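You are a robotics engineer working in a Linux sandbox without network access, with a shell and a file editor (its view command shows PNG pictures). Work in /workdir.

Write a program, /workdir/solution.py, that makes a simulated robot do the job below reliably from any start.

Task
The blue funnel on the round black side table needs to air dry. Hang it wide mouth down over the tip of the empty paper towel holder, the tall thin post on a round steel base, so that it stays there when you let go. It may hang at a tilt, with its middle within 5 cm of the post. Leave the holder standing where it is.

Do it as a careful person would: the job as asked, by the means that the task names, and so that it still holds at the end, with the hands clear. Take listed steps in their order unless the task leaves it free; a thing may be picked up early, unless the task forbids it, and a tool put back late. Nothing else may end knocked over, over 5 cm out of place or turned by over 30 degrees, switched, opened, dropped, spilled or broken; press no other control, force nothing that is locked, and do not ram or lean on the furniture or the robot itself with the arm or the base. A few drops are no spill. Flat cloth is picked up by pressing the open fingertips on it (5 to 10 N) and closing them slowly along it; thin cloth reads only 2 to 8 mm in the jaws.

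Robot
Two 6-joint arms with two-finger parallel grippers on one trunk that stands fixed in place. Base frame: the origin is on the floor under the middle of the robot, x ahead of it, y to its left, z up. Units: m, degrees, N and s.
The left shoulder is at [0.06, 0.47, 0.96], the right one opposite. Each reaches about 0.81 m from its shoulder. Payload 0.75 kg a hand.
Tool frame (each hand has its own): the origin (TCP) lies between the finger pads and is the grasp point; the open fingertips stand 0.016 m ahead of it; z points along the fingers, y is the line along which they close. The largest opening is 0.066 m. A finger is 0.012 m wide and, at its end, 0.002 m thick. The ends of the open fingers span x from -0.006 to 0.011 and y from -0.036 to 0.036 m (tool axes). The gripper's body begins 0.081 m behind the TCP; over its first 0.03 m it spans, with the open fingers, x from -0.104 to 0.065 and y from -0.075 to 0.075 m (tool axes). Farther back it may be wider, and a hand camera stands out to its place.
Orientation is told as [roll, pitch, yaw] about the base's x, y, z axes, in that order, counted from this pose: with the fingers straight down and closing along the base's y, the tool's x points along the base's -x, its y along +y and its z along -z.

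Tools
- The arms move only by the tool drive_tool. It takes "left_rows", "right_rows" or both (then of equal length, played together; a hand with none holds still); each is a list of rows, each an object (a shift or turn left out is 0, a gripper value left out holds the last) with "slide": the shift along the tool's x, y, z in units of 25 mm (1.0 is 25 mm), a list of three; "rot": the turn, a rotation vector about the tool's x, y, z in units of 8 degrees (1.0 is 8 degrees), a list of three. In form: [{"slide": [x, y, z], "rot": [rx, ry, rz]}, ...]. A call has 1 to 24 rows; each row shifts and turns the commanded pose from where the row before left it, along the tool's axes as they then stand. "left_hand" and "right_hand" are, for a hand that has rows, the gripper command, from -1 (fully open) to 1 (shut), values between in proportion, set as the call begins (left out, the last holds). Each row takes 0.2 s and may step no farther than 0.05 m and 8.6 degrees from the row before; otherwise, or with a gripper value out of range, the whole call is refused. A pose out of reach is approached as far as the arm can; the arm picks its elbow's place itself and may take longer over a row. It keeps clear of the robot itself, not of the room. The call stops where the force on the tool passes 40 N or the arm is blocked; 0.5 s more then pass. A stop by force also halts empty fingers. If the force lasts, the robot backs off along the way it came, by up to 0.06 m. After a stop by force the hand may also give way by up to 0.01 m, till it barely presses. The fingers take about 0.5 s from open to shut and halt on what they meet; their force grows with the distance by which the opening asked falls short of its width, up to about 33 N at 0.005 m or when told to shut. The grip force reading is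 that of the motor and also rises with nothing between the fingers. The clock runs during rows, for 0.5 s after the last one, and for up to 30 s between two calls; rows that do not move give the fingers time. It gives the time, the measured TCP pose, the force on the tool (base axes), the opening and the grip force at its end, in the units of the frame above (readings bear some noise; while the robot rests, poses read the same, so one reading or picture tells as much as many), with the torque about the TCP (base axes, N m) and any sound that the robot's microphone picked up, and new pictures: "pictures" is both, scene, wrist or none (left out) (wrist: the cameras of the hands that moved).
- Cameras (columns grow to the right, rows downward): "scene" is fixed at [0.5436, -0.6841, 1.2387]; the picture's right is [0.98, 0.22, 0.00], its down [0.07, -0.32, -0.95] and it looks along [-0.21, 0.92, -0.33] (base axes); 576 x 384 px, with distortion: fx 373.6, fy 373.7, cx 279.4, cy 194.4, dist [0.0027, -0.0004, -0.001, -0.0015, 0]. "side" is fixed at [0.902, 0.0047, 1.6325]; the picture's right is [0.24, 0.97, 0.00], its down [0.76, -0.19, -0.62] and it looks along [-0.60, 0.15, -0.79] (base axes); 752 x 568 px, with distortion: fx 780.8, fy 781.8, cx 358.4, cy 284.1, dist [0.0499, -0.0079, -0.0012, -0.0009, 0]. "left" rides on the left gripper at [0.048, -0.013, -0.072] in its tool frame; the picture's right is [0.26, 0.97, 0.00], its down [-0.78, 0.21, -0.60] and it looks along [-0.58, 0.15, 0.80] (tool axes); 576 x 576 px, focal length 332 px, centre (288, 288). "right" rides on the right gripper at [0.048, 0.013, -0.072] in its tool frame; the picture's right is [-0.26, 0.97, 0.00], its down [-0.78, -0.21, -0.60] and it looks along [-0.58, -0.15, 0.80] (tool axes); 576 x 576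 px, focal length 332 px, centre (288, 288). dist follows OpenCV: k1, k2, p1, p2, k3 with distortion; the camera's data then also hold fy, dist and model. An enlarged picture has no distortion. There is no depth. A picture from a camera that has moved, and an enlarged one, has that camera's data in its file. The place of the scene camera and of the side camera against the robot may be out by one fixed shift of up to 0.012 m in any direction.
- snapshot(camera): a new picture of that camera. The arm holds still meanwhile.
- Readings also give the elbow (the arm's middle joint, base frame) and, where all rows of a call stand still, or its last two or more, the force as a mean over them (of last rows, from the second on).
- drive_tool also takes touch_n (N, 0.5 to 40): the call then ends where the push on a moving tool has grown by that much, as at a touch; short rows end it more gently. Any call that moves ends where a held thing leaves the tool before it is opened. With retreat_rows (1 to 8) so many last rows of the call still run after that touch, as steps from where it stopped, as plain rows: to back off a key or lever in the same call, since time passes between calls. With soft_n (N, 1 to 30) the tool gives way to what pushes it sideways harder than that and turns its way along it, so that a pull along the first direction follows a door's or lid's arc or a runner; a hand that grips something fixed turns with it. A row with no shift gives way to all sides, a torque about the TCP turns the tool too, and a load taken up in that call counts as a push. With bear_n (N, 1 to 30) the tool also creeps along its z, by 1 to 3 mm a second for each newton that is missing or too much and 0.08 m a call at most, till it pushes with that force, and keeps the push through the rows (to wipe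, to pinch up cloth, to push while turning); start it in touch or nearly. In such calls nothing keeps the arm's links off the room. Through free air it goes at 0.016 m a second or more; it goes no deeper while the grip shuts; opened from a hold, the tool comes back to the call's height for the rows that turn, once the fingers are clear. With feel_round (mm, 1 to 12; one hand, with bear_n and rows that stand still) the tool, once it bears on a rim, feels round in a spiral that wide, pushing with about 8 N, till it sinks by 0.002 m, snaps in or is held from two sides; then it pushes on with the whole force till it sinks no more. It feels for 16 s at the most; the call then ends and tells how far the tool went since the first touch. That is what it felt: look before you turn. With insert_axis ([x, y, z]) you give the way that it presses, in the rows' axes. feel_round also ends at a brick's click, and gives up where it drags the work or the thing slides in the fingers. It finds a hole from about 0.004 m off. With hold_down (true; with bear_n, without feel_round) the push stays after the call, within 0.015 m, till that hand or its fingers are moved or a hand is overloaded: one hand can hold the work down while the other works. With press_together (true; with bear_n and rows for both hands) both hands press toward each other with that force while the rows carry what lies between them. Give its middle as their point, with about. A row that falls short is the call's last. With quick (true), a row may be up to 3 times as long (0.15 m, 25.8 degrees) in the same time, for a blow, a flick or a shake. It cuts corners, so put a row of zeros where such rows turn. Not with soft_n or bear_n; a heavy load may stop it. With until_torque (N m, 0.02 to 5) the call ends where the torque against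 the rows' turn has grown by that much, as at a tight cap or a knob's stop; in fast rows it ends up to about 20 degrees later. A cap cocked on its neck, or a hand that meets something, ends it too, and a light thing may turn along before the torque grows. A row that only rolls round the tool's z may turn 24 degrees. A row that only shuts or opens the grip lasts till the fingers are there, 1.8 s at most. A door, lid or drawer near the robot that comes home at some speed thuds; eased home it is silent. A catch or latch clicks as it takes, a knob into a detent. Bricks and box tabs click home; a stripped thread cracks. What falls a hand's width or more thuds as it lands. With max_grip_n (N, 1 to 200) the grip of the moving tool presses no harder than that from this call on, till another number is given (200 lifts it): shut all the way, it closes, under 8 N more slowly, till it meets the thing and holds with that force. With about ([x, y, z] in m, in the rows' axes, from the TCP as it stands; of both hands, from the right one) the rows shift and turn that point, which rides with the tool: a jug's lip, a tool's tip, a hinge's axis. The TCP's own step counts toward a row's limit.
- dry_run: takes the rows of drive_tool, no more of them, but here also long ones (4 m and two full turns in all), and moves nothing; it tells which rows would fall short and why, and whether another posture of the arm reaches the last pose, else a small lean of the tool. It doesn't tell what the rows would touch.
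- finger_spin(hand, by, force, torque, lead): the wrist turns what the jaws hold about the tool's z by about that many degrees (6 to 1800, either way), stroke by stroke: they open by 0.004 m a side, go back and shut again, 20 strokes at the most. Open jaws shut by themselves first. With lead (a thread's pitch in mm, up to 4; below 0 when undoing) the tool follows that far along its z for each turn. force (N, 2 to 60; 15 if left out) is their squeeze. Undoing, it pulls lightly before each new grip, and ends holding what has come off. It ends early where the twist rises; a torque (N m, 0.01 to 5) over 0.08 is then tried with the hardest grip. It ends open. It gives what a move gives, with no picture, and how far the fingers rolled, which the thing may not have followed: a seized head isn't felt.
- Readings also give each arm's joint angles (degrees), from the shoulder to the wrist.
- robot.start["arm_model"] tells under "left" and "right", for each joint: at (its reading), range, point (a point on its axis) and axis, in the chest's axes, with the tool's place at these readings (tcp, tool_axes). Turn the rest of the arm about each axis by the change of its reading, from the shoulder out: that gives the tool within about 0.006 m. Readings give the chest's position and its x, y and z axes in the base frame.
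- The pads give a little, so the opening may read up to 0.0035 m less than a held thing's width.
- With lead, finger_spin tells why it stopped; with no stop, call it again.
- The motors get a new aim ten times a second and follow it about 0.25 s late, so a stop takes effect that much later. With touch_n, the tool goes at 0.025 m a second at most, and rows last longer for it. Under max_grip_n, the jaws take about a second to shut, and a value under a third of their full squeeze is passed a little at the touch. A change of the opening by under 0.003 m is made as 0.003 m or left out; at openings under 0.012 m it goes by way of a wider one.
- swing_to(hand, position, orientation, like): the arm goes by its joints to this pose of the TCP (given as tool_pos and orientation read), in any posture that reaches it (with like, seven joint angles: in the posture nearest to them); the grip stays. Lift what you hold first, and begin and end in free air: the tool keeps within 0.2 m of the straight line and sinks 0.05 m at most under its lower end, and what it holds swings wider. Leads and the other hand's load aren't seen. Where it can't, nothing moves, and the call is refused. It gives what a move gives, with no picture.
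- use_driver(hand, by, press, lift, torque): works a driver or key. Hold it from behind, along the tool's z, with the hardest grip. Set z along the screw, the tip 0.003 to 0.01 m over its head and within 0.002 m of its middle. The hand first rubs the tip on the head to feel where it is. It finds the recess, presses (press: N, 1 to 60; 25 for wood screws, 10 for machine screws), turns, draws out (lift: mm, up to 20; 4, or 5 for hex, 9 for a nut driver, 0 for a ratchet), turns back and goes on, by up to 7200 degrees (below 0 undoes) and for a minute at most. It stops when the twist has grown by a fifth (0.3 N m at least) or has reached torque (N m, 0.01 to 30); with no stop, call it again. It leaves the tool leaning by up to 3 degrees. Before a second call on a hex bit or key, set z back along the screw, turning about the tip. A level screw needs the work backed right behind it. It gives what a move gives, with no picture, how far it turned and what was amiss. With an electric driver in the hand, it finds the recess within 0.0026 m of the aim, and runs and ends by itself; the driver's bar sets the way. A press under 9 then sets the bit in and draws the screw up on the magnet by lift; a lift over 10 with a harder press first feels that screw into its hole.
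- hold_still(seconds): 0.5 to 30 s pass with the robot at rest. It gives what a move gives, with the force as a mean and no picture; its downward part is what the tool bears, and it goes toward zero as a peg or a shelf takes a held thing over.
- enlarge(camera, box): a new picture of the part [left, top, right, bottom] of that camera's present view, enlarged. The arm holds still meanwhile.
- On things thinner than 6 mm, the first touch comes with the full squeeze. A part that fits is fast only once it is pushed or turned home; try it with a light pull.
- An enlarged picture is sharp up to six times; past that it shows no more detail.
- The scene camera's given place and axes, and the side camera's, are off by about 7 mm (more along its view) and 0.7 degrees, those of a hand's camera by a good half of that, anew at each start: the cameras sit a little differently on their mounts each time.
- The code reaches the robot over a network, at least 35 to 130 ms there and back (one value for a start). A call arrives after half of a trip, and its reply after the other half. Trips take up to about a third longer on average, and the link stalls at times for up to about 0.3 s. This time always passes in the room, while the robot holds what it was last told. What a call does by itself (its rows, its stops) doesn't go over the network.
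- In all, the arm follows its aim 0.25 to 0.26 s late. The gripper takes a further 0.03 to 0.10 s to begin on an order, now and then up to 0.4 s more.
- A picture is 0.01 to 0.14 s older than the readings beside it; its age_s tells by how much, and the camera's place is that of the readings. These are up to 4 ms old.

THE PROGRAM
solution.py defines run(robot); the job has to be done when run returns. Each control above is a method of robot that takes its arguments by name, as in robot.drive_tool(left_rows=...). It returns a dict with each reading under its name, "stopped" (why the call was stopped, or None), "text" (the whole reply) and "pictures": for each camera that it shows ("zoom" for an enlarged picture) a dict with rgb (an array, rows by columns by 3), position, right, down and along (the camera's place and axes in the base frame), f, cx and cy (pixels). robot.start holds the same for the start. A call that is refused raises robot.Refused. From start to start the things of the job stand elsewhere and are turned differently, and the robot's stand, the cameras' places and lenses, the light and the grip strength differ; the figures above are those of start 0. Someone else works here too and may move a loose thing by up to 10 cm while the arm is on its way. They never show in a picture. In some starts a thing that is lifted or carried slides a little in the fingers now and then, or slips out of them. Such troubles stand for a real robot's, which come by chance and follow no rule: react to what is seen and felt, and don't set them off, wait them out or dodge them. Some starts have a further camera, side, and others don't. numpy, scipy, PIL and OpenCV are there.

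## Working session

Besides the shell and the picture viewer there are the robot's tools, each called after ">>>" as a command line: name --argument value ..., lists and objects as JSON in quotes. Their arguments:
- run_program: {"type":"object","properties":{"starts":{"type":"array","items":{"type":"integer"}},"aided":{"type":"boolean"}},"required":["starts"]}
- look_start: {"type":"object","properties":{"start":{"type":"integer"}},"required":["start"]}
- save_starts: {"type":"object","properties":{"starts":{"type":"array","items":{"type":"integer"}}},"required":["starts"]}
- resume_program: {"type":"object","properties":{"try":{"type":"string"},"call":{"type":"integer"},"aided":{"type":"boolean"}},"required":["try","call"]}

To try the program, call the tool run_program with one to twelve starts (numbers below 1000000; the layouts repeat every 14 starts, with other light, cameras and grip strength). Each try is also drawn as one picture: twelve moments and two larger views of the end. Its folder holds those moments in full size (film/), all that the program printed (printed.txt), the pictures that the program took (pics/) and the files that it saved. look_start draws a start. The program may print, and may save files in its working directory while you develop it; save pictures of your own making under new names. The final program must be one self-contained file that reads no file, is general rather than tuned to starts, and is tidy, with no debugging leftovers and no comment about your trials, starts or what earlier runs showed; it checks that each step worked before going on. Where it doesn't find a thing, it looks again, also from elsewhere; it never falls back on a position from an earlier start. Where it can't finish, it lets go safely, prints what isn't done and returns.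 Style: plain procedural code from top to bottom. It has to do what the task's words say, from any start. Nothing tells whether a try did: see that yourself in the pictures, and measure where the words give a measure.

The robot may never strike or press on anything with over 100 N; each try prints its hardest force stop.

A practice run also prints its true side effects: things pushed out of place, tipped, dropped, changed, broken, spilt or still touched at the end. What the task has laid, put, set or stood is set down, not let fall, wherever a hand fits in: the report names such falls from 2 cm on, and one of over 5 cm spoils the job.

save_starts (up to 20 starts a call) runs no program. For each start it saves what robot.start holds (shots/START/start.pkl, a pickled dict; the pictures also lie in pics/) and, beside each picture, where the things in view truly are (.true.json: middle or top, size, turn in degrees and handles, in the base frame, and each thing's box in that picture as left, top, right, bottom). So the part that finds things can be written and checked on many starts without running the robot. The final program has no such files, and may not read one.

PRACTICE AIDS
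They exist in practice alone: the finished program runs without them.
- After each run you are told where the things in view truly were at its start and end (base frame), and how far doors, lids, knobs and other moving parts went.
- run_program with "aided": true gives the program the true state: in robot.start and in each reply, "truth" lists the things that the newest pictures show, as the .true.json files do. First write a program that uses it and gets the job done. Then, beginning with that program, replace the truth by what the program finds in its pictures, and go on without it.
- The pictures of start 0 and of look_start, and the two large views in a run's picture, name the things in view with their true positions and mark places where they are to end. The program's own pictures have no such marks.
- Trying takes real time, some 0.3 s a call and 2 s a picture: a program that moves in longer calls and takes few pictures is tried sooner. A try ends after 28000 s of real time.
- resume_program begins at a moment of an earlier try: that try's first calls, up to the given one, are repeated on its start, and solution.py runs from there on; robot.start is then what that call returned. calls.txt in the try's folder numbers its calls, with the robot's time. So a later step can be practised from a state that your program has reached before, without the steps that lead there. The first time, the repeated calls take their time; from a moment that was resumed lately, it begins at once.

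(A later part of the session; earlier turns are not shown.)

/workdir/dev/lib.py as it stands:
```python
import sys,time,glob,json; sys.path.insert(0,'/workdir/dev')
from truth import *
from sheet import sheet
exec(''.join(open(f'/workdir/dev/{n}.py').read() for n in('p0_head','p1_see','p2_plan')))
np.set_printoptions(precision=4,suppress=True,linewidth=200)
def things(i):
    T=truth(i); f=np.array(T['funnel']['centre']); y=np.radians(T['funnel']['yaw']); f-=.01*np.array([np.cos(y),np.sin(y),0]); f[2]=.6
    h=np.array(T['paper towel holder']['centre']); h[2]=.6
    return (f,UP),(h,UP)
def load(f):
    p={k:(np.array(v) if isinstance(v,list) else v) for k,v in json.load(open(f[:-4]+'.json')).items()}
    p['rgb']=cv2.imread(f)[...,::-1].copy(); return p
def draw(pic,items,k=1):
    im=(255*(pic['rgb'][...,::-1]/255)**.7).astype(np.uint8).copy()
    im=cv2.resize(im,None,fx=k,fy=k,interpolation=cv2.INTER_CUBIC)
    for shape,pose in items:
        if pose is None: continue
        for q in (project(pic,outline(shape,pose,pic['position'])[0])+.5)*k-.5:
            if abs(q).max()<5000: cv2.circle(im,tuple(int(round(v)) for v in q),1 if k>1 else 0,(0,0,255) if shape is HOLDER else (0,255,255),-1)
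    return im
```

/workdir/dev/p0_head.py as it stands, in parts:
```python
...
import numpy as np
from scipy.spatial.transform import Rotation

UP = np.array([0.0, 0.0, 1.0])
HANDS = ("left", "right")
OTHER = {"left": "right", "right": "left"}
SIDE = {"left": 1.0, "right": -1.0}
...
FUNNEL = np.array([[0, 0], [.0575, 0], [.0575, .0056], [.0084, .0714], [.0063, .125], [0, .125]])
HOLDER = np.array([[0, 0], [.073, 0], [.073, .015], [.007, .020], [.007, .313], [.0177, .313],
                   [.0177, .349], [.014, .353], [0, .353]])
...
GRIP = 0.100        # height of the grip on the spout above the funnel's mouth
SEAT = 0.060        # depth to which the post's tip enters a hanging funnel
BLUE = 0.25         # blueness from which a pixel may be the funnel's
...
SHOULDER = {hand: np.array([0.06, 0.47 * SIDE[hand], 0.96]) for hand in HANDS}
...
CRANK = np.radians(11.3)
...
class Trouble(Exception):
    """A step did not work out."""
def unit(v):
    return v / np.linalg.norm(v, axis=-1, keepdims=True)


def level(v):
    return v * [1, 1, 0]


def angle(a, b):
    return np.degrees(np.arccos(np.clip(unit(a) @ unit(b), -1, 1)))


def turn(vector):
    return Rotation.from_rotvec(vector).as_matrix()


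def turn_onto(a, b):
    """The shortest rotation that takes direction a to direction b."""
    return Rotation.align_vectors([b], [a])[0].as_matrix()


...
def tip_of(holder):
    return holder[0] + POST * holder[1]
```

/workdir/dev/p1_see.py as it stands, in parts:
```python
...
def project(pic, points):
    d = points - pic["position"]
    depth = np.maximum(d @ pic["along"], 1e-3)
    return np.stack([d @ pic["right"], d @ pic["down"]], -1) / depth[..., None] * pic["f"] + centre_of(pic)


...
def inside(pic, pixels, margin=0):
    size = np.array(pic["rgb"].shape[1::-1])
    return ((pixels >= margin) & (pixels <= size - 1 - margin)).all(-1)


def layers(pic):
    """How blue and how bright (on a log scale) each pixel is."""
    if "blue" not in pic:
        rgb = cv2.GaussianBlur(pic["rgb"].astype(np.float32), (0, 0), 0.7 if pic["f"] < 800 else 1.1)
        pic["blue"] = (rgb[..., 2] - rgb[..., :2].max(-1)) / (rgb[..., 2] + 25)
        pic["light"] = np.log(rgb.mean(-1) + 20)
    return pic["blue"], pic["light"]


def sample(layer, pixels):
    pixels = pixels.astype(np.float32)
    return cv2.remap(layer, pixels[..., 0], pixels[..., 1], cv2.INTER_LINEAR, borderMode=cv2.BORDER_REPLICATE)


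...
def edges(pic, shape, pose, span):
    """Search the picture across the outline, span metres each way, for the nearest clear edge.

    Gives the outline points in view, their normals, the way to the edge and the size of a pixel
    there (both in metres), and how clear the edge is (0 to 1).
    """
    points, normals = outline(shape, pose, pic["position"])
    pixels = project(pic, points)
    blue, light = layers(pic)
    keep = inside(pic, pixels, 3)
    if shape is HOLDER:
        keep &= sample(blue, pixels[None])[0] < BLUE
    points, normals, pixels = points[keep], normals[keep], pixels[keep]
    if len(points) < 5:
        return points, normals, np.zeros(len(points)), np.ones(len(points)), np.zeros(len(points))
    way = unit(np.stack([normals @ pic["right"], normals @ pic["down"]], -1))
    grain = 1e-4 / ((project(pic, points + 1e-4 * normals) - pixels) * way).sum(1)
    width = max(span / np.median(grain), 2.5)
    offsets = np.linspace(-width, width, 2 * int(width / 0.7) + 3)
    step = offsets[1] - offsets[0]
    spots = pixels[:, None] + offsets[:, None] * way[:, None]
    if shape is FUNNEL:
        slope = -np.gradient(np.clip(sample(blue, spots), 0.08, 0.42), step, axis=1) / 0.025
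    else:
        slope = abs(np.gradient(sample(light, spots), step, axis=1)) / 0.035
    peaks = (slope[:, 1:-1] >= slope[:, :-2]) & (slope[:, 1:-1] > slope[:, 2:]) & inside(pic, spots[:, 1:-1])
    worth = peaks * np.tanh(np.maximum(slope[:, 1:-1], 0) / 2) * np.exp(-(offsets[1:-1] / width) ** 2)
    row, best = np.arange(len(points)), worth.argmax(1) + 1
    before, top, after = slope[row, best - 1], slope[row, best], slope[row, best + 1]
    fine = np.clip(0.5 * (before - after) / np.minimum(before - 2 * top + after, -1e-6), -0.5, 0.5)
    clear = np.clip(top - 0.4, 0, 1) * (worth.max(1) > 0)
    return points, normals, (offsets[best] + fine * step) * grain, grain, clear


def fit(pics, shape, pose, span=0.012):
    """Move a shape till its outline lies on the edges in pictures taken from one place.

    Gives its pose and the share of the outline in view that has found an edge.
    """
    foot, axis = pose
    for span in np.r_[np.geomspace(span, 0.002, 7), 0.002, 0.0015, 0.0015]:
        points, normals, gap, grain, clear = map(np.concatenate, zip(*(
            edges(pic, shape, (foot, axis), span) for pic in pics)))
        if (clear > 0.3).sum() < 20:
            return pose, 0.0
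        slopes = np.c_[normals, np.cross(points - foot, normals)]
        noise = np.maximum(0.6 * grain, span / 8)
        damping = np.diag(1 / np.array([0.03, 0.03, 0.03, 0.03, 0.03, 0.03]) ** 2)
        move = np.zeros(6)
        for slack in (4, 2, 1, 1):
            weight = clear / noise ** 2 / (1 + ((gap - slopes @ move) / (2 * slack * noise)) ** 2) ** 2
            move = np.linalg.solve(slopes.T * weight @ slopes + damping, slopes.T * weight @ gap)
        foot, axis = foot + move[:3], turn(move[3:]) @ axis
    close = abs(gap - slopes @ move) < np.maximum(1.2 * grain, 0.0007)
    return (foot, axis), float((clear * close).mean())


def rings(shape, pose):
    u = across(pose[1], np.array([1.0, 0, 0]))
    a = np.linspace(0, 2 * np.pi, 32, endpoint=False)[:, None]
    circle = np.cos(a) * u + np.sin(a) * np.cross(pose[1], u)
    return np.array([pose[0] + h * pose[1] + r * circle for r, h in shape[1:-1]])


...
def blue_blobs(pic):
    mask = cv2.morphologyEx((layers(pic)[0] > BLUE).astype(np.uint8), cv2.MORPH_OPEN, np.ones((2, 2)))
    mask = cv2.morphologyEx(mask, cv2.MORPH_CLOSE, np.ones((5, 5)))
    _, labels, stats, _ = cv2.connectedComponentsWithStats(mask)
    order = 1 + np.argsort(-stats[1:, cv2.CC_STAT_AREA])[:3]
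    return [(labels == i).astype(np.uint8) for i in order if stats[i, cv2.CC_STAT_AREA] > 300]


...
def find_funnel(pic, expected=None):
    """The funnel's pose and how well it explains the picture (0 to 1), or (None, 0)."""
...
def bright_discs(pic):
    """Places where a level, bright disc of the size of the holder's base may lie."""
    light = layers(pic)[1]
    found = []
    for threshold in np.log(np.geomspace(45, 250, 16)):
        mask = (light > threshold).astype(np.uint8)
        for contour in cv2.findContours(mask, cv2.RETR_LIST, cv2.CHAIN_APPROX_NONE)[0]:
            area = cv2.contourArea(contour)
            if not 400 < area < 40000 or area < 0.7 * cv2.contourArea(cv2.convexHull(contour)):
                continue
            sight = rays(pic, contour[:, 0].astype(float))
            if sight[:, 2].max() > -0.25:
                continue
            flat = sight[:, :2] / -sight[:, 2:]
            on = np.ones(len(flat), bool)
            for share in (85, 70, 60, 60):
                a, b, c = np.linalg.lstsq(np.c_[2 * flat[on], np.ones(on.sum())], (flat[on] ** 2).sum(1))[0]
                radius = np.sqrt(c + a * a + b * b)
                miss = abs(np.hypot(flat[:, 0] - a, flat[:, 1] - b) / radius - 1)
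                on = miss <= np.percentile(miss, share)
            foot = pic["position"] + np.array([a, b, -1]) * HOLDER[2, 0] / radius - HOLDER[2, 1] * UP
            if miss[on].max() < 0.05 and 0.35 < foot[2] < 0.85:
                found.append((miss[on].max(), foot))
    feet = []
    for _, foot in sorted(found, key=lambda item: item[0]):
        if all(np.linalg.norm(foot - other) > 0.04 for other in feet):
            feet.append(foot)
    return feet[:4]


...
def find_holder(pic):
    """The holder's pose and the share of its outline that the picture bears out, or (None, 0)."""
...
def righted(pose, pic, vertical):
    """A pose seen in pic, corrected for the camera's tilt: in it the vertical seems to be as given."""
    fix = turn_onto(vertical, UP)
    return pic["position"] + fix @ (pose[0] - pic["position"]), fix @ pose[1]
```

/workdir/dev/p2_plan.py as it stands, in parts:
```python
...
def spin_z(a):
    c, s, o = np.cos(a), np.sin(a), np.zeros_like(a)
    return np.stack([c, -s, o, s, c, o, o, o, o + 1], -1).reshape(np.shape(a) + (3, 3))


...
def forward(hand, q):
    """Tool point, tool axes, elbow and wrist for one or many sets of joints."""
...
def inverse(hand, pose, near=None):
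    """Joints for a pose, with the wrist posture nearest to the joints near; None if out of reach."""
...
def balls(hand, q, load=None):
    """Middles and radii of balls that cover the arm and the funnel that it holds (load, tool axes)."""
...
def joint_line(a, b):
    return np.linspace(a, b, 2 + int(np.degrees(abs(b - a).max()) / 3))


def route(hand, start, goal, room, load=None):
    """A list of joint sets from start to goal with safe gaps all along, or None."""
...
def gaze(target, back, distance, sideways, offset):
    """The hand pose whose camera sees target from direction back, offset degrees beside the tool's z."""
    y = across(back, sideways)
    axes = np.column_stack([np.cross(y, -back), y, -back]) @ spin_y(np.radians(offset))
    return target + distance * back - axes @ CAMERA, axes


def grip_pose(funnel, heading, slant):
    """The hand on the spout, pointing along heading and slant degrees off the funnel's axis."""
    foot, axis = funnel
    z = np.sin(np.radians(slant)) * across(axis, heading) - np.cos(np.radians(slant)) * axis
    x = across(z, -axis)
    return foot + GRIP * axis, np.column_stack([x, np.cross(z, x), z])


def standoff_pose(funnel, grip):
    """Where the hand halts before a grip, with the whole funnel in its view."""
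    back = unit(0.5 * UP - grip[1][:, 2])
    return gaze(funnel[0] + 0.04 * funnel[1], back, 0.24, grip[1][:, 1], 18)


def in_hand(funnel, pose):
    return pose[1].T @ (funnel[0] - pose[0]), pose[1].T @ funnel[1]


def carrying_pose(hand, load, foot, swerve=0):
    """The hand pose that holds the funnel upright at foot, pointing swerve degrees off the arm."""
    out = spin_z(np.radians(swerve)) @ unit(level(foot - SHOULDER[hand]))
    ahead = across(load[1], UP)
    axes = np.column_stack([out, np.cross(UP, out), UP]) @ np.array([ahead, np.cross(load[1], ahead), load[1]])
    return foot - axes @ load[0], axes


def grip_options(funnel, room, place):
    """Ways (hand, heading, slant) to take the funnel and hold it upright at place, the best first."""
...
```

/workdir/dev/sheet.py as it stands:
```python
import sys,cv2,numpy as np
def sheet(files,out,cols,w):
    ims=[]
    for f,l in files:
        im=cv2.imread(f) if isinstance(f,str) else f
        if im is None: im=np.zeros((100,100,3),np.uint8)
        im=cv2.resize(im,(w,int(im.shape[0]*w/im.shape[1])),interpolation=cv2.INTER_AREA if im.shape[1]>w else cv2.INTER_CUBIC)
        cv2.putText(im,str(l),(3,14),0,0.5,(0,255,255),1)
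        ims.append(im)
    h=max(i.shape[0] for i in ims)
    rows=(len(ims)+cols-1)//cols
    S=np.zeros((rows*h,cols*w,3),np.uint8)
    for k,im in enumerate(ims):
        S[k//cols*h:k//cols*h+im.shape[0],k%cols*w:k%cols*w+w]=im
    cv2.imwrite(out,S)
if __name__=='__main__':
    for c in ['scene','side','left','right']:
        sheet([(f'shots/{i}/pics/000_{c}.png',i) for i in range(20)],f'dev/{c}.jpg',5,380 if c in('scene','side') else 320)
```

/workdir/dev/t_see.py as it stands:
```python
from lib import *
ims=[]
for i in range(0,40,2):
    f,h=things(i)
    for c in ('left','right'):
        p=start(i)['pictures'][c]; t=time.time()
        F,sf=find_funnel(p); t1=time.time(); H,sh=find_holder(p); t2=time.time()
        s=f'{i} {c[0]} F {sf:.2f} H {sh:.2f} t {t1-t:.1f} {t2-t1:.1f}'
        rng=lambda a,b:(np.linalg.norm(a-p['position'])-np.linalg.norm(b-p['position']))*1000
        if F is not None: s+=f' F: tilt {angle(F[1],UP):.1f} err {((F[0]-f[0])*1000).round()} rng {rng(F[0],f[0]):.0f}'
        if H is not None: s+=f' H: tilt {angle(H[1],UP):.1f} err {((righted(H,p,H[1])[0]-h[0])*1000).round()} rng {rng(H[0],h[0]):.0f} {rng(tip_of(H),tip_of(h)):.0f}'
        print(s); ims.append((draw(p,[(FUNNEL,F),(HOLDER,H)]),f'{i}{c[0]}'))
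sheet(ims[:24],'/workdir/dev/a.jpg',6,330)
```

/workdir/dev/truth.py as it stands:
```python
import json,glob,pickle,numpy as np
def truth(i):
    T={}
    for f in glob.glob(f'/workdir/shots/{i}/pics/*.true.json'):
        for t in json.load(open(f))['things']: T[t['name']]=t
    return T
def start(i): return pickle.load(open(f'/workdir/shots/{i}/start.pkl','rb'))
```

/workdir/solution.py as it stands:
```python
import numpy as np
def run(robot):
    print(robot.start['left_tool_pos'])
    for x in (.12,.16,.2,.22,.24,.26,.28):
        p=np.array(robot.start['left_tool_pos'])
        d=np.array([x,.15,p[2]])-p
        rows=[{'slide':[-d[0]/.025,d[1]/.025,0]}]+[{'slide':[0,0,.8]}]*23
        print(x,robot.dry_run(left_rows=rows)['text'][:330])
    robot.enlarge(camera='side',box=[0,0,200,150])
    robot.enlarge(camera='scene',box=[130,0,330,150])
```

View /workdir/dev/a.jpg

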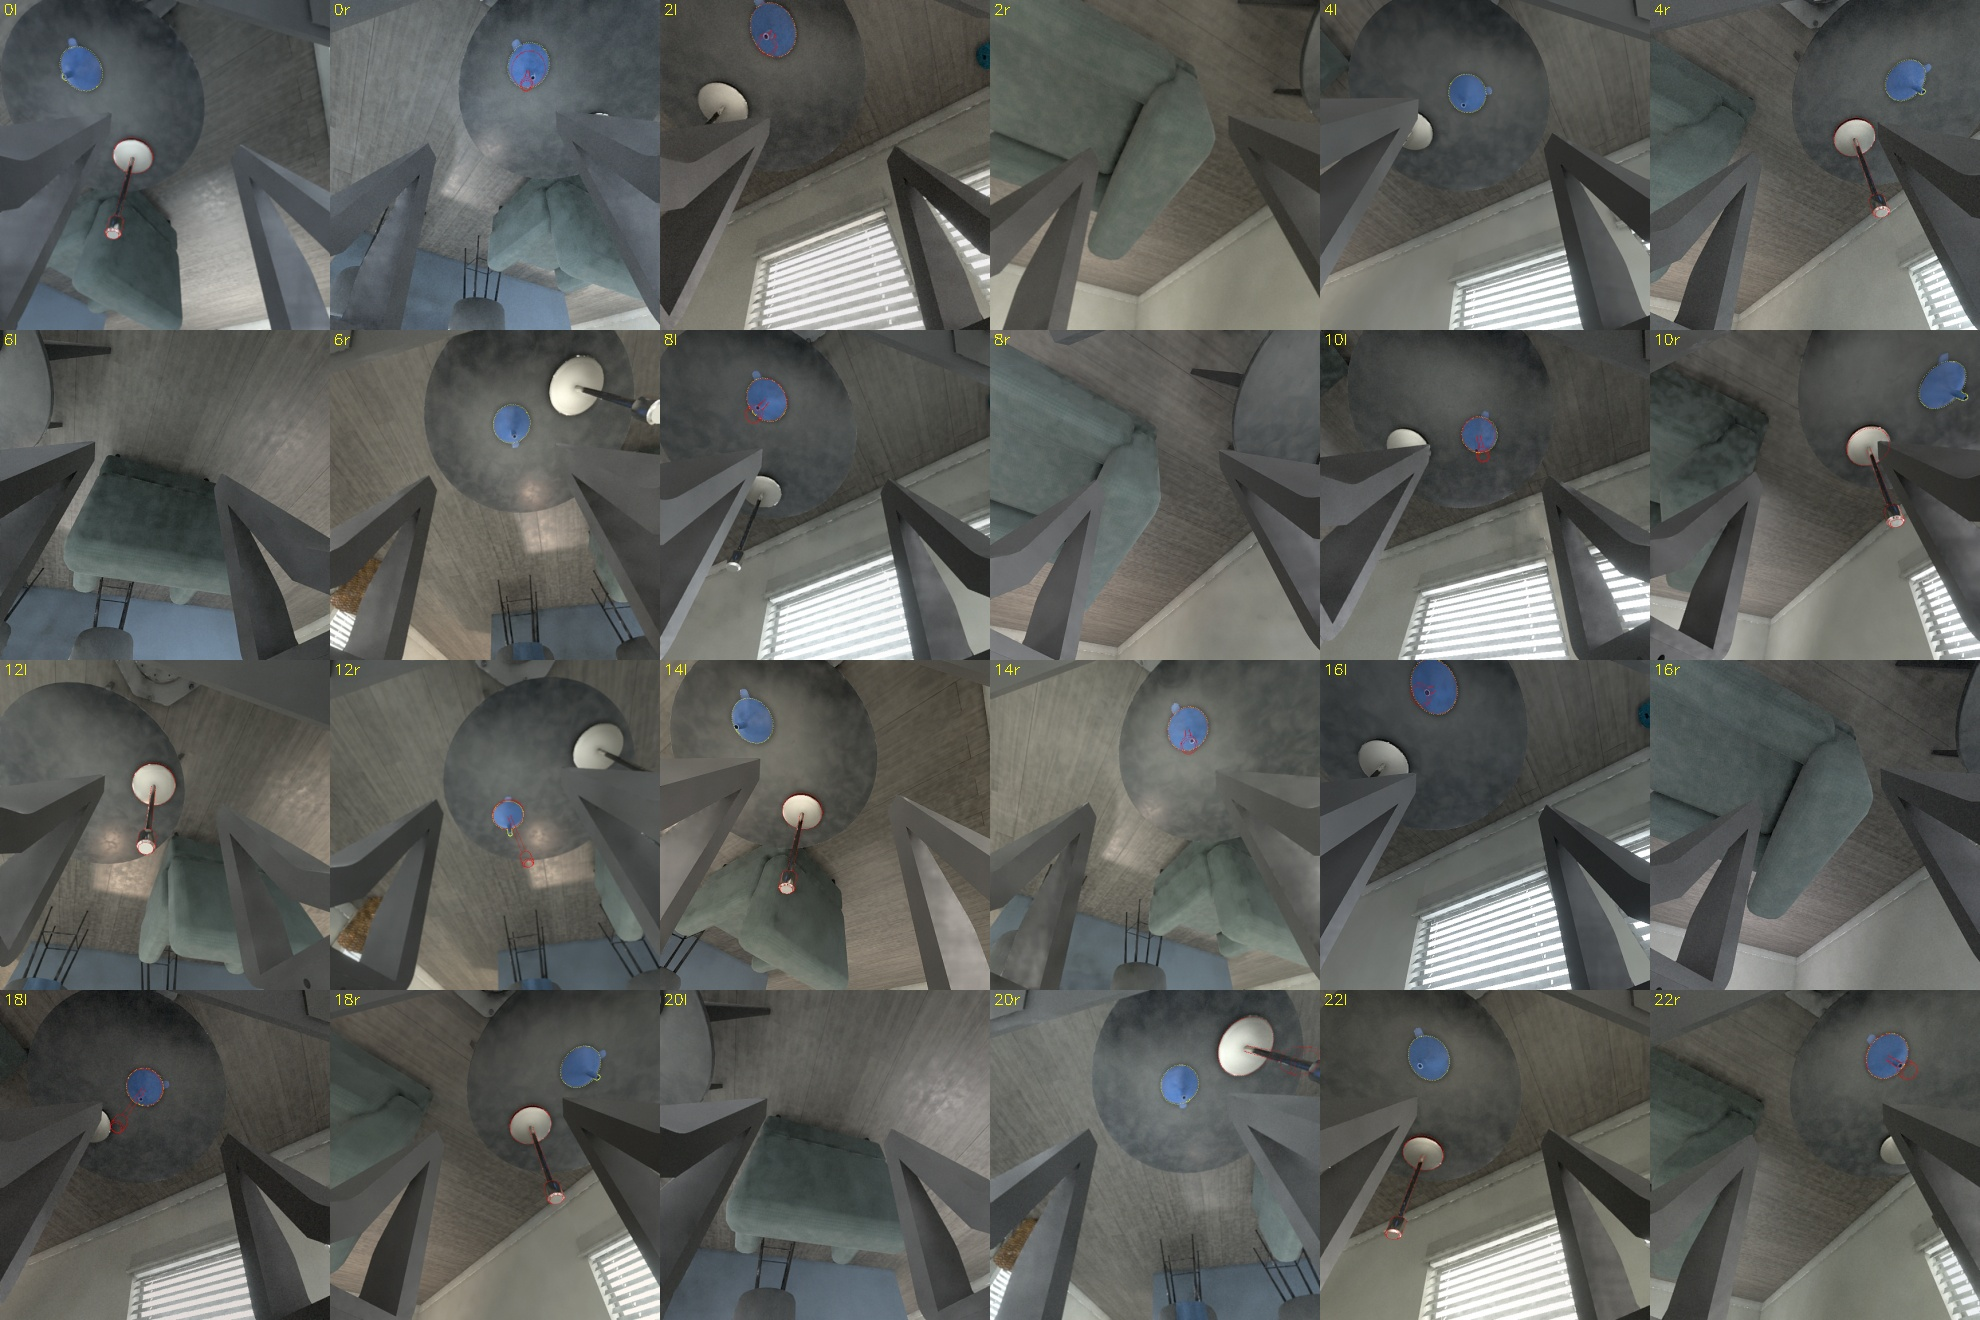

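```bash
cd /workdir; python3 - <<'E'
s=open('dev/p1_see.py').read()
s=s.replace('''    """How blue and how bright (on a log scale) each pixel is."""
    if "blue" not in pic:
        rgb = cv2.GaussianBlur(pic["rgb"].astype(np.float32), (0, 0), 0.7 if pic["f"] < 800 else 1.1)
        pic["blue"] = (rgb[..., 2] - rgb[..., :2].max(-1)) / (rgb[..., 2] + 25)
        pic["light"] = np.log(rgb.mean(-1) + 20)
    return pic["blue"], pic["light"]
''','''    """Each pixel's excess of blue and its grey value, both plain and freed of the light's strength."""
    if "layers" not in pic:
        rgb = cv2.GaussianBlur(pic["rgb"].astype(np.float32), (0, 0), 0.7 if pic["f"] < 800 else 1.1)
        excess, grey = rgb[..., 2] - rgb[..., :2].max(-1), rgb.mean(-1)
        pic["layers"] = {"excess": excess, "blue": excess / (rgb[..., 2] + 25),
                         "grey": grey, "light": np.log(grey + 20)}
    return pic["layers"]
''')
s=s.replace('''    blue, light = layers(pic)
    keep = inside(pic, pixels, 3)
    if shape is HOLDER:
        keep &= sample(blue, pixels[None])[0] < BLUE
''','''    layer = layers(pic)
    keep = inside(pic, pixels, 3)
    if shape is HOLDER:
        keep &= sample(layer["blue"], pixels[None])[0] < BLUE
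''')
a=s.index('    if shape is FUNNEL:\n        slope'); b=s.index('def fit(')
s=s[:a]+'''    if shape is FUNNEL:
        rise = np.gradient(np.clip(sample(layer["blue"], spots), 0.08, 0.42), step, axis=1)
        slope, plain = np.maximum(-rise, 0) / 0.025, sample(layer["excess"], spots)
    else:
        rise = np.gradient(sample(layer["light"], spots), step, axis=1)
        slope, plain = abs(rise) / 0.035, sample(layer["grey"], spots)
    peaks = (slope >= np.roll(slope, 1, 1)) & (slope > np.roll(slope, -1, 1)) & inside(pic, spots)
    worth = (peaks * np.tanh(slope / 2) * np.exp(-(offsets / width) ** 2))[:, 3:-3]
    row, best = np.arange(len(points))[:, None], worth.argmax(1)[:, None] + 3
    # The edge lies at the middle of the change in the plain values round the steepest spot.
    around = best + np.arange(-3, 4)
    change = np.maximum(np.gradient(plain, axis=1)[row, around] * np.sign(rise[row, best]), 1e-6) ** 2
    way_to_edge = (change * offsets[around]).sum(1) / change.sum(1) * grain
    return points, normals, way_to_edge, grain, np.clip(slope[row, best][:, 0] - 0.4, 0, 1) * (worth.max(1) > 0)


'''+s[b:]
s=s.replace('''    offsets = np.linspace(-width, width, 2 * int(width / 0.7) + 3)
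    step = offsets[1] - offsets[0]
''','''    step = 0.7
    offsets = step * np.arange(-3 - int(width / step), 4 + int(width / step))
''')
s=s.replace('layers(pic)[0]','layers(pic)["blue"]').replace('layers(pic)[1]','layers(pic)["light"]')
s=s.replace('''        mask = (light > threshold).astype(np.uint8)''','''        mask = ((light > threshold) & steel).astype(np.uint8)''')
s=s.replace('''    light = layers(pic)["light"]
    found = []''','''    light, steel = layers(pic)["light"], layers(pic)["blue"] < 0.6 * BLUE
    found = []''')
open('dev/p1_see.py','w').write(s)
E
cd dev; python3 t_see.py | awk '{print}' | sed 's/  */ /g' | cut -c1-150 | grep -v "F 0.00 H 0.00" | head -24
cat > p3_move.py <<'E'

# ---------------------------------------------------------------- moving
# world holds the robot, its last readings, the things' poses and what each hand carries.

def hand_pose(world, hand):
    angles = world["now"][hand + "_orientation"]
    axes = Rotation.from_euler("xyz", angles, degrees=True).as_matrix() @ np.diag([-1.0, 1, -1])
    return np.array(world["now"][hand + "_tool_pos"]), axes


def joints(world, hand):
    a, mirror = np.radians(world["now"][hand + "_joint angles"]), -SIDE[hand]
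    return np.array([mirror * a[0], a[1] + CRANK, a[1] + a[3], mirror * a[4], a[5], mirror * a[6]])


def room_for(world, hand):
    return {"holder": world["holder"], "funnel": world["funnel"],
            "arm": balls(OTHER[hand], joints(world, OTHER[hand]), world["load"][OTHER[hand]])}


def rows_through(poses, step):
    """drive_tool rows that lead through poses in steps of at most step metres and 6 degrees."""
    points = np.array([pose[0] for pose in poses])
    turns = Rotation.from_matrix([pose[1] for pose in poses])
    lengths = np.maximum(np.linalg.norm(np.diff(points, axis=0), axis=1) / step,
                         np.degrees((turns[:-1].inv() * turns[1:]).magnitude()) / 6)
    marks = np.r_[0, np.cumsum(lengths + 1e-6)]
    at = np.linspace(0, marks[-1], 1 + int(np.ceil(marks[-1])))
    points = np.column_stack([np.interp(at, marks, column) for column in points.T])
    turns = Slerp(marks, turns)(at)
    slides = turns[:-1].inv().apply(np.diff(points, axis=0)) / 0.025
    rots = np.degrees((turns[:-1].inv() * turns[1:]).as_rotvec()) / 8
    return [{"slide": slide.tolist(), "rot": rot.tolist()} for slide, rot in zip(slides, rots)]


def holds_spout(world, hand):
    return 0.006 < world["now"][hand + "_width"] < 0.022


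def check_load(world):
    for hand in HANDS:
        if world["load"][hand] is not None and not holds_spout(world, hand):
            world["load"][hand] = None
            raise Trouble("the funnel slipped out of the fingers")


def drive(world, hand, rows, **options):
    """Play rows; tells whether they ran to their end."""
    for first in range(0, len(rows), 24):
        world["now"] = world["robot"].drive_tool(**{hand + "_rows": rows[first:first + 24]}, **options)
        check_load(world)
        if world["now"]["stopped"]:
            print(f"The {hand} hand stopped: {world['now']['stopped']}")
            return False
    return True


def slide_to(world, hand, pose, step=0.012, tries=1, within=0.002):
    """Go straight to a pose nearby. The soft joints leave a rest, which further tries take up."""
    for _ in range(tries):
        if not drive(world, hand, rows_through([hand_pose(world, hand), pose], step)):
            return False
        if np.linalg.norm(hand_pose(world, hand)[0] - pose[0]) < within:
            break
    return True


def way_to(world, hand, pose):
    start = joints(world, hand)
    goal = inverse(hand, pose, start)
    return None if goal is None else route(hand, start, goal, room_for(world, hand), world["load"][hand])


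def travel(world, hand, pose, within=0.03):
    """Go to a pose by a way that keeps clear of everything known."""
    for _ in range(4):
        way = way_to(world, hand, pose)
        if way is None:
            raise Trouble(f"the {hand} hand has no clear way")
        q = np.vstack([joint_line(a, b) for a, b in zip(way, way[1:])])
        step = 0.03 if world["load"][hand] is None else 0.022
        drive(world, hand, rows_through(list(zip(*forward(hand, q)[:2])), step))
        point, axes = hand_pose(world, hand)
        twist = np.degrees(Rotation.from_matrix(axes.T @ pose[1]).magnitude())
        if np.linalg.norm(point - pose[0]) < within and twist < 6:
            return
    raise Trouble(f"the {hand} hand did not get where it should")


def set_fingers(world, hand, command):
    drive(world, hand, [{}] * 3, **{hand + "_hand": command})


def picture(world, hand):
    return world["robot"].snapshot(camera=hand)["pictures"][hand]


def close_up(world, hand, pic, points):
    """An enlarged picture of the part of pic in which the points lie."""
    pixels = project(pic, points.reshape(-1, 3))
    size = np.array(pic["rgb"].shape[1::-1])
    half = np.clip(np.ptp(pixels, axis=0).max() / 2 + 8, 48, size.min() / 2)
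    middle = np.clip((pixels.min(0) + pixels.max(0)) / 2, half, size - half)
    box = [int(v) for v in np.r_[middle - half, middle + half]]
    return world["robot"].enlarge(camera=hand, box=box)["pictures"]["zoom"]

E
sed -i 's/import Rotation$/import Rotation, Slerp/' p0_head.py
cat > p4_job.py <<'E'

# ---------------------------------------------------------------- the job

def watch_pose(hand, target, eye, offset):
    """The hand pose that shows target from eye, in the gap between the fingers."""
    back, distance = unit(eye - target), np.linalg.norm(eye - target)
    sideways = unit(np.cross(back + 0.2 * unit(level(SHOULDER[hand] - target)), UP))
    return gaze(target - 0.1 * SIDE[hand] * distance * sideways, back, distance, sideways, offset)


def lookout_pose(hand, target, out=0.30):
    """High on the hand's own side, out of the other arm's way, facing target."""
    return watch_pose(hand, target, np.array([out, 0.36 * SIDE[hand], 1.22]), 20)


def seen_in(pic):
    """Funnel and holder in one picture, each None if it isn't there."""
    funnel, funnel_score = find_funnel(pic)
    holder, holder_score = find_holder(pic)
    funnel = funnel if funnel_score > 0.6 else None
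    if holder_score < 0.6:
        return funnel, None
    return funnel and righted(funnel, pic, holder[1]), righted(holder, pic, holder[1])


def survey(world):
    """Find funnel and holder with both hands' cameras, turning them to one place after another."""
    table = 0.6 if world["holder"] is None else world["holder"][0][2]
    targets = [level(world[name][0]) for name in ("holder", "funnel") if world[name] is not None]
    targets += [np.array([x, y, 0]) for x, y in ((.5, 0), (.35, .15), (.35, -.15), (.7, .2), (.7, -.2))]
    funnels, holders = [], []
    for out in (0.30, 0.44):
        for target in targets:
            for hand in HANDS:
                pose = lookout_pose(hand, target + table * UP, out)
                if way_to(world, hand, pose) is None:
                    continue
                travel(world, hand, pose)
                funnel, holder = seen_in(picture(world, hand))
                if holder is not None:
                    holders.append(holder[0])
                    world["holder"] = np.mean([h for h in holders if np.linalg.norm(h - holder[0]) < 0.07], 0), UP
                if funnel is not None:
                    funnels.append((holder is not None, len(funnels), funnel))
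            if funnels and holders:
                world["funnel"] = at_rest(max(funnels)[2], world["holder"])
                return
    raise Trouble("can't see the " + ("holder" if funnels else "funnel"))


def at_rest(funnel, holder):
    """A roughly known funnel, set squarely on the table if it seems to stand there."""
    if angle(funnel[1], UP) < 15 and abs(funnel[0][2] - holder[0][2]) < 0.06:
        return level(funnel[0]) + holder[0][2] * UP, UP
    return funnel


def hangs(funnel, holder):
    """Whether the post's tip sits deep inside the funnel, with the mouth down."""
    d = tip_of(holder) - funnel[0]
    depth = d @ funnel[1]
    return angle(funnel[1], holder[1]) < 50 and 0.035 < depth < 0.08 and np.linalg.norm(d - depth * funnel[1]) < 0.025


def hover_place(world):
    return tip_of(world["holder"]) + 0.065 * UP


def plan_grip(world):
    """A hand, heading and slant for which the ways to the funnel and on to the post are clear."""
    funnel, room = world["funnel"], {"holder": world["holder"], "funnel": world["funnel"]}
    for hand, heading, slant in grip_options(funnel, room, hover_place(world))[:25]:
        grip = grip_pose(funnel, heading, slant)
        load = in_hand(funnel, grip)
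        lifted = inverse(hand, (grip[0] + 0.05 * UP, grip[1]))
        over = inverse(hand, carrying_pose(hand, load, hover_place(world)), lifted)
        if (over is not None and route(hand, joints(world, hand), inverse(
                hand, standoff_pose(funnel, grip), joints(world, hand)), room)
                and route(hand, lifted, over, room, load)):
            return hand, heading, slant
    raise Trouble("neither hand can take the funnel and reach the post with it")


def check_holder(world, hand):
    """See with this hand's camera whether the holder still stands where it was; tells if it has moved."""
    pose = lookout_pose(hand, world["holder"][0])
    point, axes = hand_pose(world, hand)
    if np.linalg.norm(point - pose[0]) > 0.04 or angle(axes[:, 1], pose[1][:, 1]) > 8:
        travel(world, hand, pose)
    pic = picture(world, hand)
    holder, score = find_holder(pic)
    if score < 0.6:
        return False
    holder = righted(holder, pic, holder[1])
    if np.linalg.norm(holder[0] - world["holder"][0]) < 0.04:
        return False
    world["holder"] = holder
    return True


def come_to_funnel(world):
    """Bring a hand to the standoff, planning anew while the things aren't where they were."""
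    last = None
    for _ in range(4):
        hand, heading, slant = plan_grip(world)
        if check_holder(world, OTHER[hand]):
            continue
        travel(world, hand, standoff_pose(world["funnel"], grip_pose(world["funnel"], heading, slant)))
        pic = picture(world, hand)
        seen, score = find_funnel(pic, world["funnel"])
        if score < 0.6:
            raise Trouble("the funnel isn't where it was")
        funnel = righted(seen, pic, seen[1]) if angle(seen[1], UP) < 10 else seen
        shift = np.linalg.norm(funnel[0] - world["funnel"][0]) + angle(funnel[1], world["funnel"][1]) / 500
        world["funnel"] = at_rest(funnel, world["holder"])
        if shift < 0.035 and not check_holder(world, OTHER[hand]):
            return hand, heading, slant, seen
    raise Trouble("the things keep moving")


def take_funnel(world):
    """Grip the spout under the eye of the hand's own camera and lift; gives the hand."""
    hand, heading, slant, seen = come_to_funnel(world)
    for back in (0.05, 0.02, 0, 0, 0, 0, 0):
        point, axes = grip_pose(seen, heading, slant)
        if not slide_to(world, hand, (point - back * axes[:, 2], axes), 0.015, tries=2, within=0.004):
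            raise Trouble("the hand met something on its way to the spout")
        before = seen
        seen, score = find_funnel(picture(world, hand), before)
        if score < 0.5 or np.linalg.norm(grip_pose(seen, heading, slant)[0] - point) > 0.035:
            raise Trouble("the funnel isn't where it was")
        point, axes = hand_pose(world, hand)
        miss = axes.T @ (grip_pose(seen, heading, slant)[0] - point)
        if (abs(miss) < [0.004, 0.003, 0.004]).all():
            break
    if (abs(miss) > 0.008).any():
        raise Trouble("the fingers didn't get round the spout")
    set_fingers(world, hand, 0.3)
    set_fingers(world, hand, 1)
    if not holds_spout(world, hand):
        raise Trouble("the fingers missed the spout")
    world["load"][hand] = in_hand(seen, grip_pose(seen, heading, slant))
    point, axes = hand_pose(world, hand)
    slide_to(world, hand, (point + 0.055 * UP, axes))
    return hand


def take_watch(world, hand, skip):
    """Put the free hand's camera where it sees base, post and funnel together; skip that many places."""
    tip = tip_of(world["holder"])
    home = unit(level(SHOULDER[hand] - tip))
    poses = [watch_pose(hand, tip, tip + distance * spin_z(np.radians(swing * SIDE[hand])) @ home + 0.10 * UP, 44)
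             for distance, swing in ((.33, 0), (.33, -20), (.33, 20), (.40, 0), (.40, -20), (.40, 20), (.48, 0))]
    poses = [pose for pose in poses if way_to(world, hand, pose) is not None]
    if not poses:
        raise Trouble("the free hand can't get a view of the post")
    travel(world, hand, poses[skip % len(poses)])


def watch(world, hand, holder=None):
    """Holder and funnel as this hand's camera sees them, refined on enlarged pictures.

    With holder given, its tip is hidden by now: it is only checked that base and post haven't moved.
    """
    pic = picture(world, hand)
    funnel, score = find_funnel(pic)
    if score < 0.55:
        raise Trouble("the free hand's camera doesn't see the funnel")
    measured = holder is not None
    if measured:
        again, score = fit([pic], HOLDER, holder, 0.006)
        if score < 0.5 or np.linalg.norm(project(pic, again[0]) - project(pic, holder[0])) > 4:
            raise Trouble("the holder isn't where it was")
        top = close_up(world, hand, pic, rings(FUNNEL, funnel))
    else:
        holder, score = find_holder(pic)
        if score < 0.55:
            raise Trouble("the free hand's camera doesn't see the holder")
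        top = close_up(world, hand, pic, np.vstack([rings(FUNNEL, funnel)[:3], rings(HOLDER, holder)[3:]]))
        base = close_up(world, hand, pic, rings(HOLDER, holder)[:3])
        holder, score = fit([pic, top, base], HOLDER, holder, 0.003)
    funnel, funnel_score = fit([pic, top], FUNNEL, funnel, 0.004)
    if min(score, funnel_score) < 0.5:
        raise Trouble("the enlarged pictures don't bear out funnel and holder")
    return holder, funnel


def steer(world, hand, holder, funnel, depth, right_up):
    """Move the held funnel so that the post's tip lies on its axis, depth inside the mouth."""
    fix = turn_onto(holder[1], UP)
    point, axes = hand_pose(world, hand)
    foot, axis = fix @ (funnel[0] - tip_of(holder)), fix @ funnel[1]
    lever = axes @ world["load"][hand][0]
    for share in (1, 0.5, 0) if right_up and angle(axis, UP) > 3 else (0,):
        tilt = turn(share * Rotation.from_matrix(turn_onto(axis, UP)).as_rotvec())
        pose = point + (-depth * tilt @ axis - foot) + lever - tilt @ lever, tilt @ axes
        if inverse(hand, pose, joints(world, hand)) is not None:
            break
    slide_to(world, hand, pose, 0.008, tries=3)


def offsets(holder, funnel):
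    """How deep the post's tip is inside the mouth, and how far beside the funnel's axis."""
    d = tip_of(holder) - funnel[0]
    return d @ funnel[1], np.linalg.norm(np.cross(d, funnel[1]))


def hang_funnel(world, hand):
    """Carry the funnel over the post, line it up, lower it on and let go; gives the holder as watched."""
    watcher = OTHER[hand]
    for view in range(3):
        travel(world, hand, carrying_pose(hand, world["load"][hand], hover_place(world)), 0.015)
        take_watch(world, watcher, view)
        try:
            for _ in range(6):
                holder, funnel = watch(world, watcher)
                depth, beside = offsets(holder, funnel)
                if beside < 0.005 and depth > -0.05:
                    break
                steer(world, hand, holder, funnel, -0.04, True)
            if beside < 0.01:
                break
        except Trouble as trouble:
            if world["load"][hand] is None:
                raise
            print(f"Looking again from elsewhere: {trouble}.")
    else:
        raise Trouble("the funnel can't be lined up with the post")
    for goal in (0.01, 0.038, SEAT - 0.004, SEAT - 0.003, SEAT - 0.003, SEAT - 0.003):
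        steer(world, hand, holder, funnel, min(goal, SEAT - 1.3 * beside), False)
        holder, funnel = watch(world, watcher, holder)
        depth, beside = offsets(holder, funnel)
        if depth > SEAT - 0.008 and beside < 0.006:
            break
    if depth < SEAT - 0.016 or beside > 0.012:
        raise Trouble("the funnel didn't go down on the post")
    let_go(world, hand)
    return holder


def let_go(world, hand):
    """Open the fingers and draw the hand back along them."""
    world["load"][hand] = None
    set_fingers(world, hand, 0.4)
    set_fingers(world, hand, -1)
    point, axes = hand_pose(world, hand)
    slide_to(world, hand, (point - 0.10 * axes[:, 2] + 0.04 * UP, axes))


def run(robot):
    world = {"robot": robot, "now": robot.start, "holder": None, "funnel": None, "load": dict.fromkeys(HANDS)}
    for name in HANDS:
        funnel, holder = seen_in(robot.start["pictures"][name])
        world["funnel"], world["holder"] = funnel or world["funnel"], holder or world["holder"]
    for attempt in range(4):
        try:
            survey(world)
            hand = take_funnel(world)
            holder = hang_funnel(world, hand)
            world["now"] = robot.hold_still(seconds=2)
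            holder, funnel = watch(world, OTHER[hand], holder)
            if hangs(funnel, holder):
                print("Done: the funnel hangs on the post.")
                return
        except Trouble as trouble:
            print(f"Trouble: {trouble}.")
            return
E
cat > p9_debug.py <<'E'

# ---- development logging
np.set_printoptions(precision=4, suppress=True, linewidth=200)
def _true(world):
    T={t['name']:t for t in world.get('truth') or []}
    return T
def _wrap():
    g=globals()
    W={}
    def wrap(name,after):
        f=g[name]
        def w(*a,**k):
            if a and isinstance(a[0],dict) and 'robot' in a[0]: W['w']=a[0]
            r=f(*a,**k); after(r,*a,**k); return r
        g[name]=w
    mm=lambda v:(np.asarray(v)*1000).round(1)
    def a_drive(r,world,hand,rows,**k):
        n=world['now']
        if n.get('truth'): W['T']={t['name']:t for t in n['truth']}
        print(f"   t{n['time_s']} {hand[0]} {len(rows)} rows {k or ''} at {n[hand+'_tool_pos']} q {[round(x) for x in n[hand+'_joint angles']]} F {np.linalg.norm(n[hand+'_force']):.0f} w {n[hand+'_width']}", 'SHORT' if 'short' in n['text'] else '')
    wrap('drive',a_drive)
    def a_ff(r,pic,expected=None):
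        if r[0] is None: print('  funnel none'); return
        s=f'  funnel {r[1]:.2f} {r[0][0]} tilt {angle(r[0][1],UP):.1f}'
        if expected is not None and 'w' in W:
            for h in HANDS:
                p,R=hand_pose(W['w'],h)
                if np.linalg.norm(p-pic['position'])<.1: s+=f' grip in tool {mm(R.T@(r[0][0]+GRIP*r[0][1]-p))} axis {(R.T@r[0][1]).round(2)}'
        print(s)
    wrap('find_funnel',a_ff)
    wrap('find_holder',lambda r,pic: print('  holder none' if r[0] is None else f'  holder {r[1]:.2f} {righted(r[0],pic,r[0][1])[0]} tilt {angle(r[0][1],UP):.1f}'))
    wrap('plan_grip',lambda r,world: print('PLAN',r[0],r[2],round(angle(r[1],level(world['funnel'][0]-SHOULDER[r[0]]))),world['funnel'],world['holder'][0]))
    def a_watch(r,world,hand,holder=None):
        h,f=r; fix=turn_onto(h[1],UP); rel=fix@(f[0]+.0625*f[1]-tip_of(h))
        s=f'WATCH depth,beside {mm(offsets(h,f))} tilt {angle(h[1],f[1]):.1f} rel {mm(rel)}'
        if 'truth' in world['robot'].start:
            T={t['name']:t for t in world['robot'].snapshot(camera=hand)['truth']}
            if len(T)==2:
                y=np.radians(T['funnel']['yaw']); tr=np.array(T['funnel']['centre'])-.01*np.array([np.cos(y),np.sin(y),0])-np.array(T['paper towel holder']['centre'])-[0,0,.1765]
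                s+=f" true {mm(tr)} tilt {T['funnel']['tilt']} ERR {mm(rel-tr)}"
        print(s)
    wrap('watch',a_watch)
_wrap()
E
cat > /workdir/build.sh <<'E'
#!/bin/sh
cd /workdir/dev; cat p0_head.py p1_see.py p2_plan.py p3_move.py p4_job.py > ../solution.py
[ "$1" = debug ] && cat p9_debug.py >> ../solution.py
python3 -c "import ast;ast.parse(open('/workdir/solution.py').read())"; wc -l ../solution.py
E
chmod +x /workdir/build.sh; /workdir/build.sh debug
```

```text
0 l F 0.87 H 0.84 t 0.0 0.2 F: tilt 2.7 err [32. 17. 6.] rng -4 H: tilt 2.8 err [-2. 15. -1.] rng -1 -2
0 r F 0.96 H 0.88 t 0.0 0.1 F: tilt 4.1 err [-16. 20. 11.] rng -12 H: tilt 9.7 err [-330. -248. -202.] rng 57 -51
2 l F 0.95 H 0.00 t 0.0 0.0 F: tilt 5.3 err [-21. -41. 15.] rng -10
4 l F 0.95 H 0.44 t 0.0 0.1 F: tilt 0.8 err [23. 10. 13.] rng -6 H: tilt 8.6 err [ -47. 65. -138.] rng 93 48
4 r F 0.96 H 0.93 t 0.0 0.2 F: tilt 1.1 err [ 31. -24. -3.] rng 3 H: tilt 1.3 err [ 13. -24. -2.] rng 6 8
6 r F 0.96 H 0.69 t 0.0 0.2 F: tilt 1.6 err [22. -8. 8.] rng -2 H: tilt 8.9 err [ 13. -180. -201.] rng 170 134
8 l F 0.90 H 0.74 t 0.0 0.1 F: tilt 1.2 err [ 25. -30. 22.] rng -10 H: tilt 10.0 err [-359. 14. -201.] rng 64 -35
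10 l F 0.94 H 0.52 t 0.0 0.2 F: tilt 1.0 err [-5. 29. 1.] rng -1 H: tilt 8.2 err [-169. 224. -240.] rng 142 60
10 r F 0.97 H 0.82 t 0.0 0.1 F: tilt 5.0 err [-59. 36. 6.] rng -6 H: tilt 5.0 err [ 4. 15. 1.] rng 3 5
12 l F 0.00 H 0.82 t 0.0 0.1 H: tilt 4.6 err [ 3. -11. -15.] rng 15 12
12 r F 0.95 H 0.38 t 0.0 0.2 F: tilt 4.0 err [26. -9. 24.] rng -6 H: tilt 10.2 err [ 217. -216. -164.] rng 187 176
14 l F 0.96 H 0.88 t 0.0 0.2 F: tilt 1.0 err [27. 12. 0.] rng 1 H: tilt 2.7 err [-2. 6. -0.] rng -1 -1
14 r F 0.96 H 0.89 t 0.0 0.1 F: tilt 4.0 err [-7. 23. 10.] rng -9 H: tilt 8.6 err [-346. -174. -188.] rng 45 -63
16 l F 0.98 H 0.00 t 0.0 0.1 F: tilt 5.0 err [-22. -47. 15.] rng -10
18 l F 0.95 H 0.00 t 0.0 0.2 F: tilt 0.9 err [31. 12. 13.] rng -4
18 r F 0.94 H 0.89 t 0.0 0.2 F: tilt 1.6 err [ 24. -22. -5.] rng 4 H: tilt 1.6 err [ 7. -17. -4.] rng 6 6
20 r F 0.94 H 0.70 t 0.0 0.2 F: tilt 3.9 err [12. -3. 19.] rng -15 H: tilt 9.6 err [ -4. -202. -204.] rng 164 120
22 l F 0.93 H 0.89 t 0.0 0.2 F: tilt 3.2 err [ 24. -34. 14.] rng -3 H: tilt 4.3 err [-14. -19. -3.] rng -4 -7
22 r F 0.92 H 0.55 t 0.0 0.1 F: tilt 1.2 err [ 4. 21. 13.] rng -6 H: tilt 9.0 err [-371. -41. -206.] rng 47 -64
24 l F 0.92 H 0.30 t 0.0 0.1 F: tilt 0.4 err [-11. 19. 8.] rng -11 H: tilt 3.5 err [ -95. 217. -352.] rng 266 187
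24 r F 0.95 H 0.78 t 0.0 0.2 F: tilt 4.8 err [-56. 33. 11.] rng -11 H: tilt 4.8 err [ 1. 12. 3.] rng -1 1
26 r F 0.97 H 0.64 t 0.0 0.1 F: tilt 3.7 err [ 28. -11. 17.] rng 3 H: tilt 2.0 err [ 340. -361. -127.] rng 258 297
28 l F 0.92 H 0.92 t 0.0 0.2 F: tilt 1.8 err [35. 6. 6.] rng 2 H: tilt 2.5 err [ 4. 10. -4.] rng 7 7
30 l F 1.00 H 0.00 t 0.0 0.0 F: tilt 4.5 err [-30. -43. 9.] rng -5
957 ../solution.py
```

>>> run_program --starts '[0]' --aided true

```text
start 0: the program ran to its end; ended at 17 s after 12 calls; force stops 0; side effects: none; picture: runs/006_start0/film.png
truly, at the start (base frame, m): funnel middle [0.357, -0.023, 0.662], turned -159.0 degrees; paper towel holder middle [0.625, 0.167, 0.776], turned -107.0 degrees
truly, at the end (base frame, m): funnel middle [0.357, -0.109, 0.662], turned -161.0 degrees; paper towel holder middle [0.625, 0.167, 0.776], turned -107.0 degrees; round side table middle [0.504, 0.061, 0.3], turned 45.0 degrees
  funnel 0.87 [ 0.3986 -0.0024  0.6065] tilt 2.7
  holder 0.84 [0.6233 0.1817 0.5992] tilt 2.8
  funnel 0.96 [0.3501 0.001  0.6111] tilt 4.1
  holder 0.88 [ 0.2949 -0.0809  0.3979] tilt 9.7
   t4.0 l 15 rows  at [0.209, 0.2915, 1.155] q [44, -24, 0, 96, 7, 104, -39] F 15 w 0.066 
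  funnel 0.95 [0.4005 0.0072 0.6064] tilt 2.7
  holder none
   t7.8 r 14 rows  at [0.2175, -0.2962, 1.1482] q [46, -19, 0, 93, 3, 110, -33] F 13 w 0.066 
  funnel 0.96 [ 0.3568 -0.0036  0.6147] tilt 4.0
  holder 0.95 [0.6308 0.1535 0.5929] tilt 2.8
PLAN left 50 0 (array([ 0.3656, -0.0324,  0.5929]), array([0., 0., 1.])) [0.6308 0.1535 0.5929]
   t9.9 r 6 rows  at [0.2687, -0.2508, 1.1736] q [42, -22, 0, 94, 7, 86, -14] F 12 w 0.066 
  holder 0.94 [0.6337 0.1557 0.5988] tilt 3.4
   t14.1 l 17 rows  at [0.329, 0.0277, 0.7812] q [59, 38, 0, 91, 0, 36, -1] F 16 w 0.066 
  funnel 0.96 [ 0.3707 -0.0195  0.6037] tilt 2.1 grip in tool [-36.7   8.8  90.7] axis [-0.24 -0.03 -0.97]
  holder 0.94 [0.6279 0.1537 0.5962] tilt 3.3
   t15.8 l 6 rows  at [0.3417, 0.0129, 0.7604] q [59, 39, 0, 103, -16, 2, 16] F 7 w 0.066 SHORT
   t17.2 l 3 rows  at [0.3447, 0.0127, 0.7346] q [58, 45, 0, 110, 1, -26, -3] F 6 w 0.066 
  funnel 0.68 [ 0.3525 -0.1101  0.6064] tilt 0.6 grip in tool [-46.5 -57.2 101.2] axis [-0.78  0.03 -0.63]
Trouble: the funnel isn't where it was.
```

```bash
cd /workdir; cat > dev/view.py <<'E'
from lib import *
import os
d=sys.argv[1]; d=glob.glob(f'/workdir/runs/*{d}*')[0]
fs=[f for f in sorted(glob.glob(d+'/pics/*.png')) if 'scene' not in f and 'side' not in f]
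if len(sys.argv)>2: fs=[f for f in fs if any(int(a.split('-')[0])<=int(os.path.basename(f)[:3])<=int(a.split('-')[-1]) for a in sys.argv[2].split(','))]
ims=[]
for f in fs:
    p=load(f)
    if p['f']<400:
        F,sf=find_funnel(p); H,sh=find_holder(p); l=f' F{sf:.2f} H{sh:.2f}'
    else: l=''
    ims.append((draw(p,[(FUNNEL,F),(HOLDER,H)]),os.path.basename(f)[:-4]+l))
n=len(ims); cols=min(n,3 if n<=6 else 4 if n<=12 else 6)
sheet(ims,'/workdir/dev/a.jpg',cols,min(576,1600//cols))
E
cd dev; python3 view.py 006_ 1-99; cat ../runs/006_start0/calls.txt | tr '\n' ';'
```

```text
1 4.0 s drive_tool;2 4.2 s snapshot;3 7.8 s drive_tool;4 7.8 s snapshot;5 9.9 s drive_tool;6 9.9 s snapshot;7 14.1 s drive_tool;8 14.1 s snapshot;9 14.2 s snapshot;10 15.8 s drive_tool;11 17.2 s drive_tool;12 17.2 s snapshot;
```

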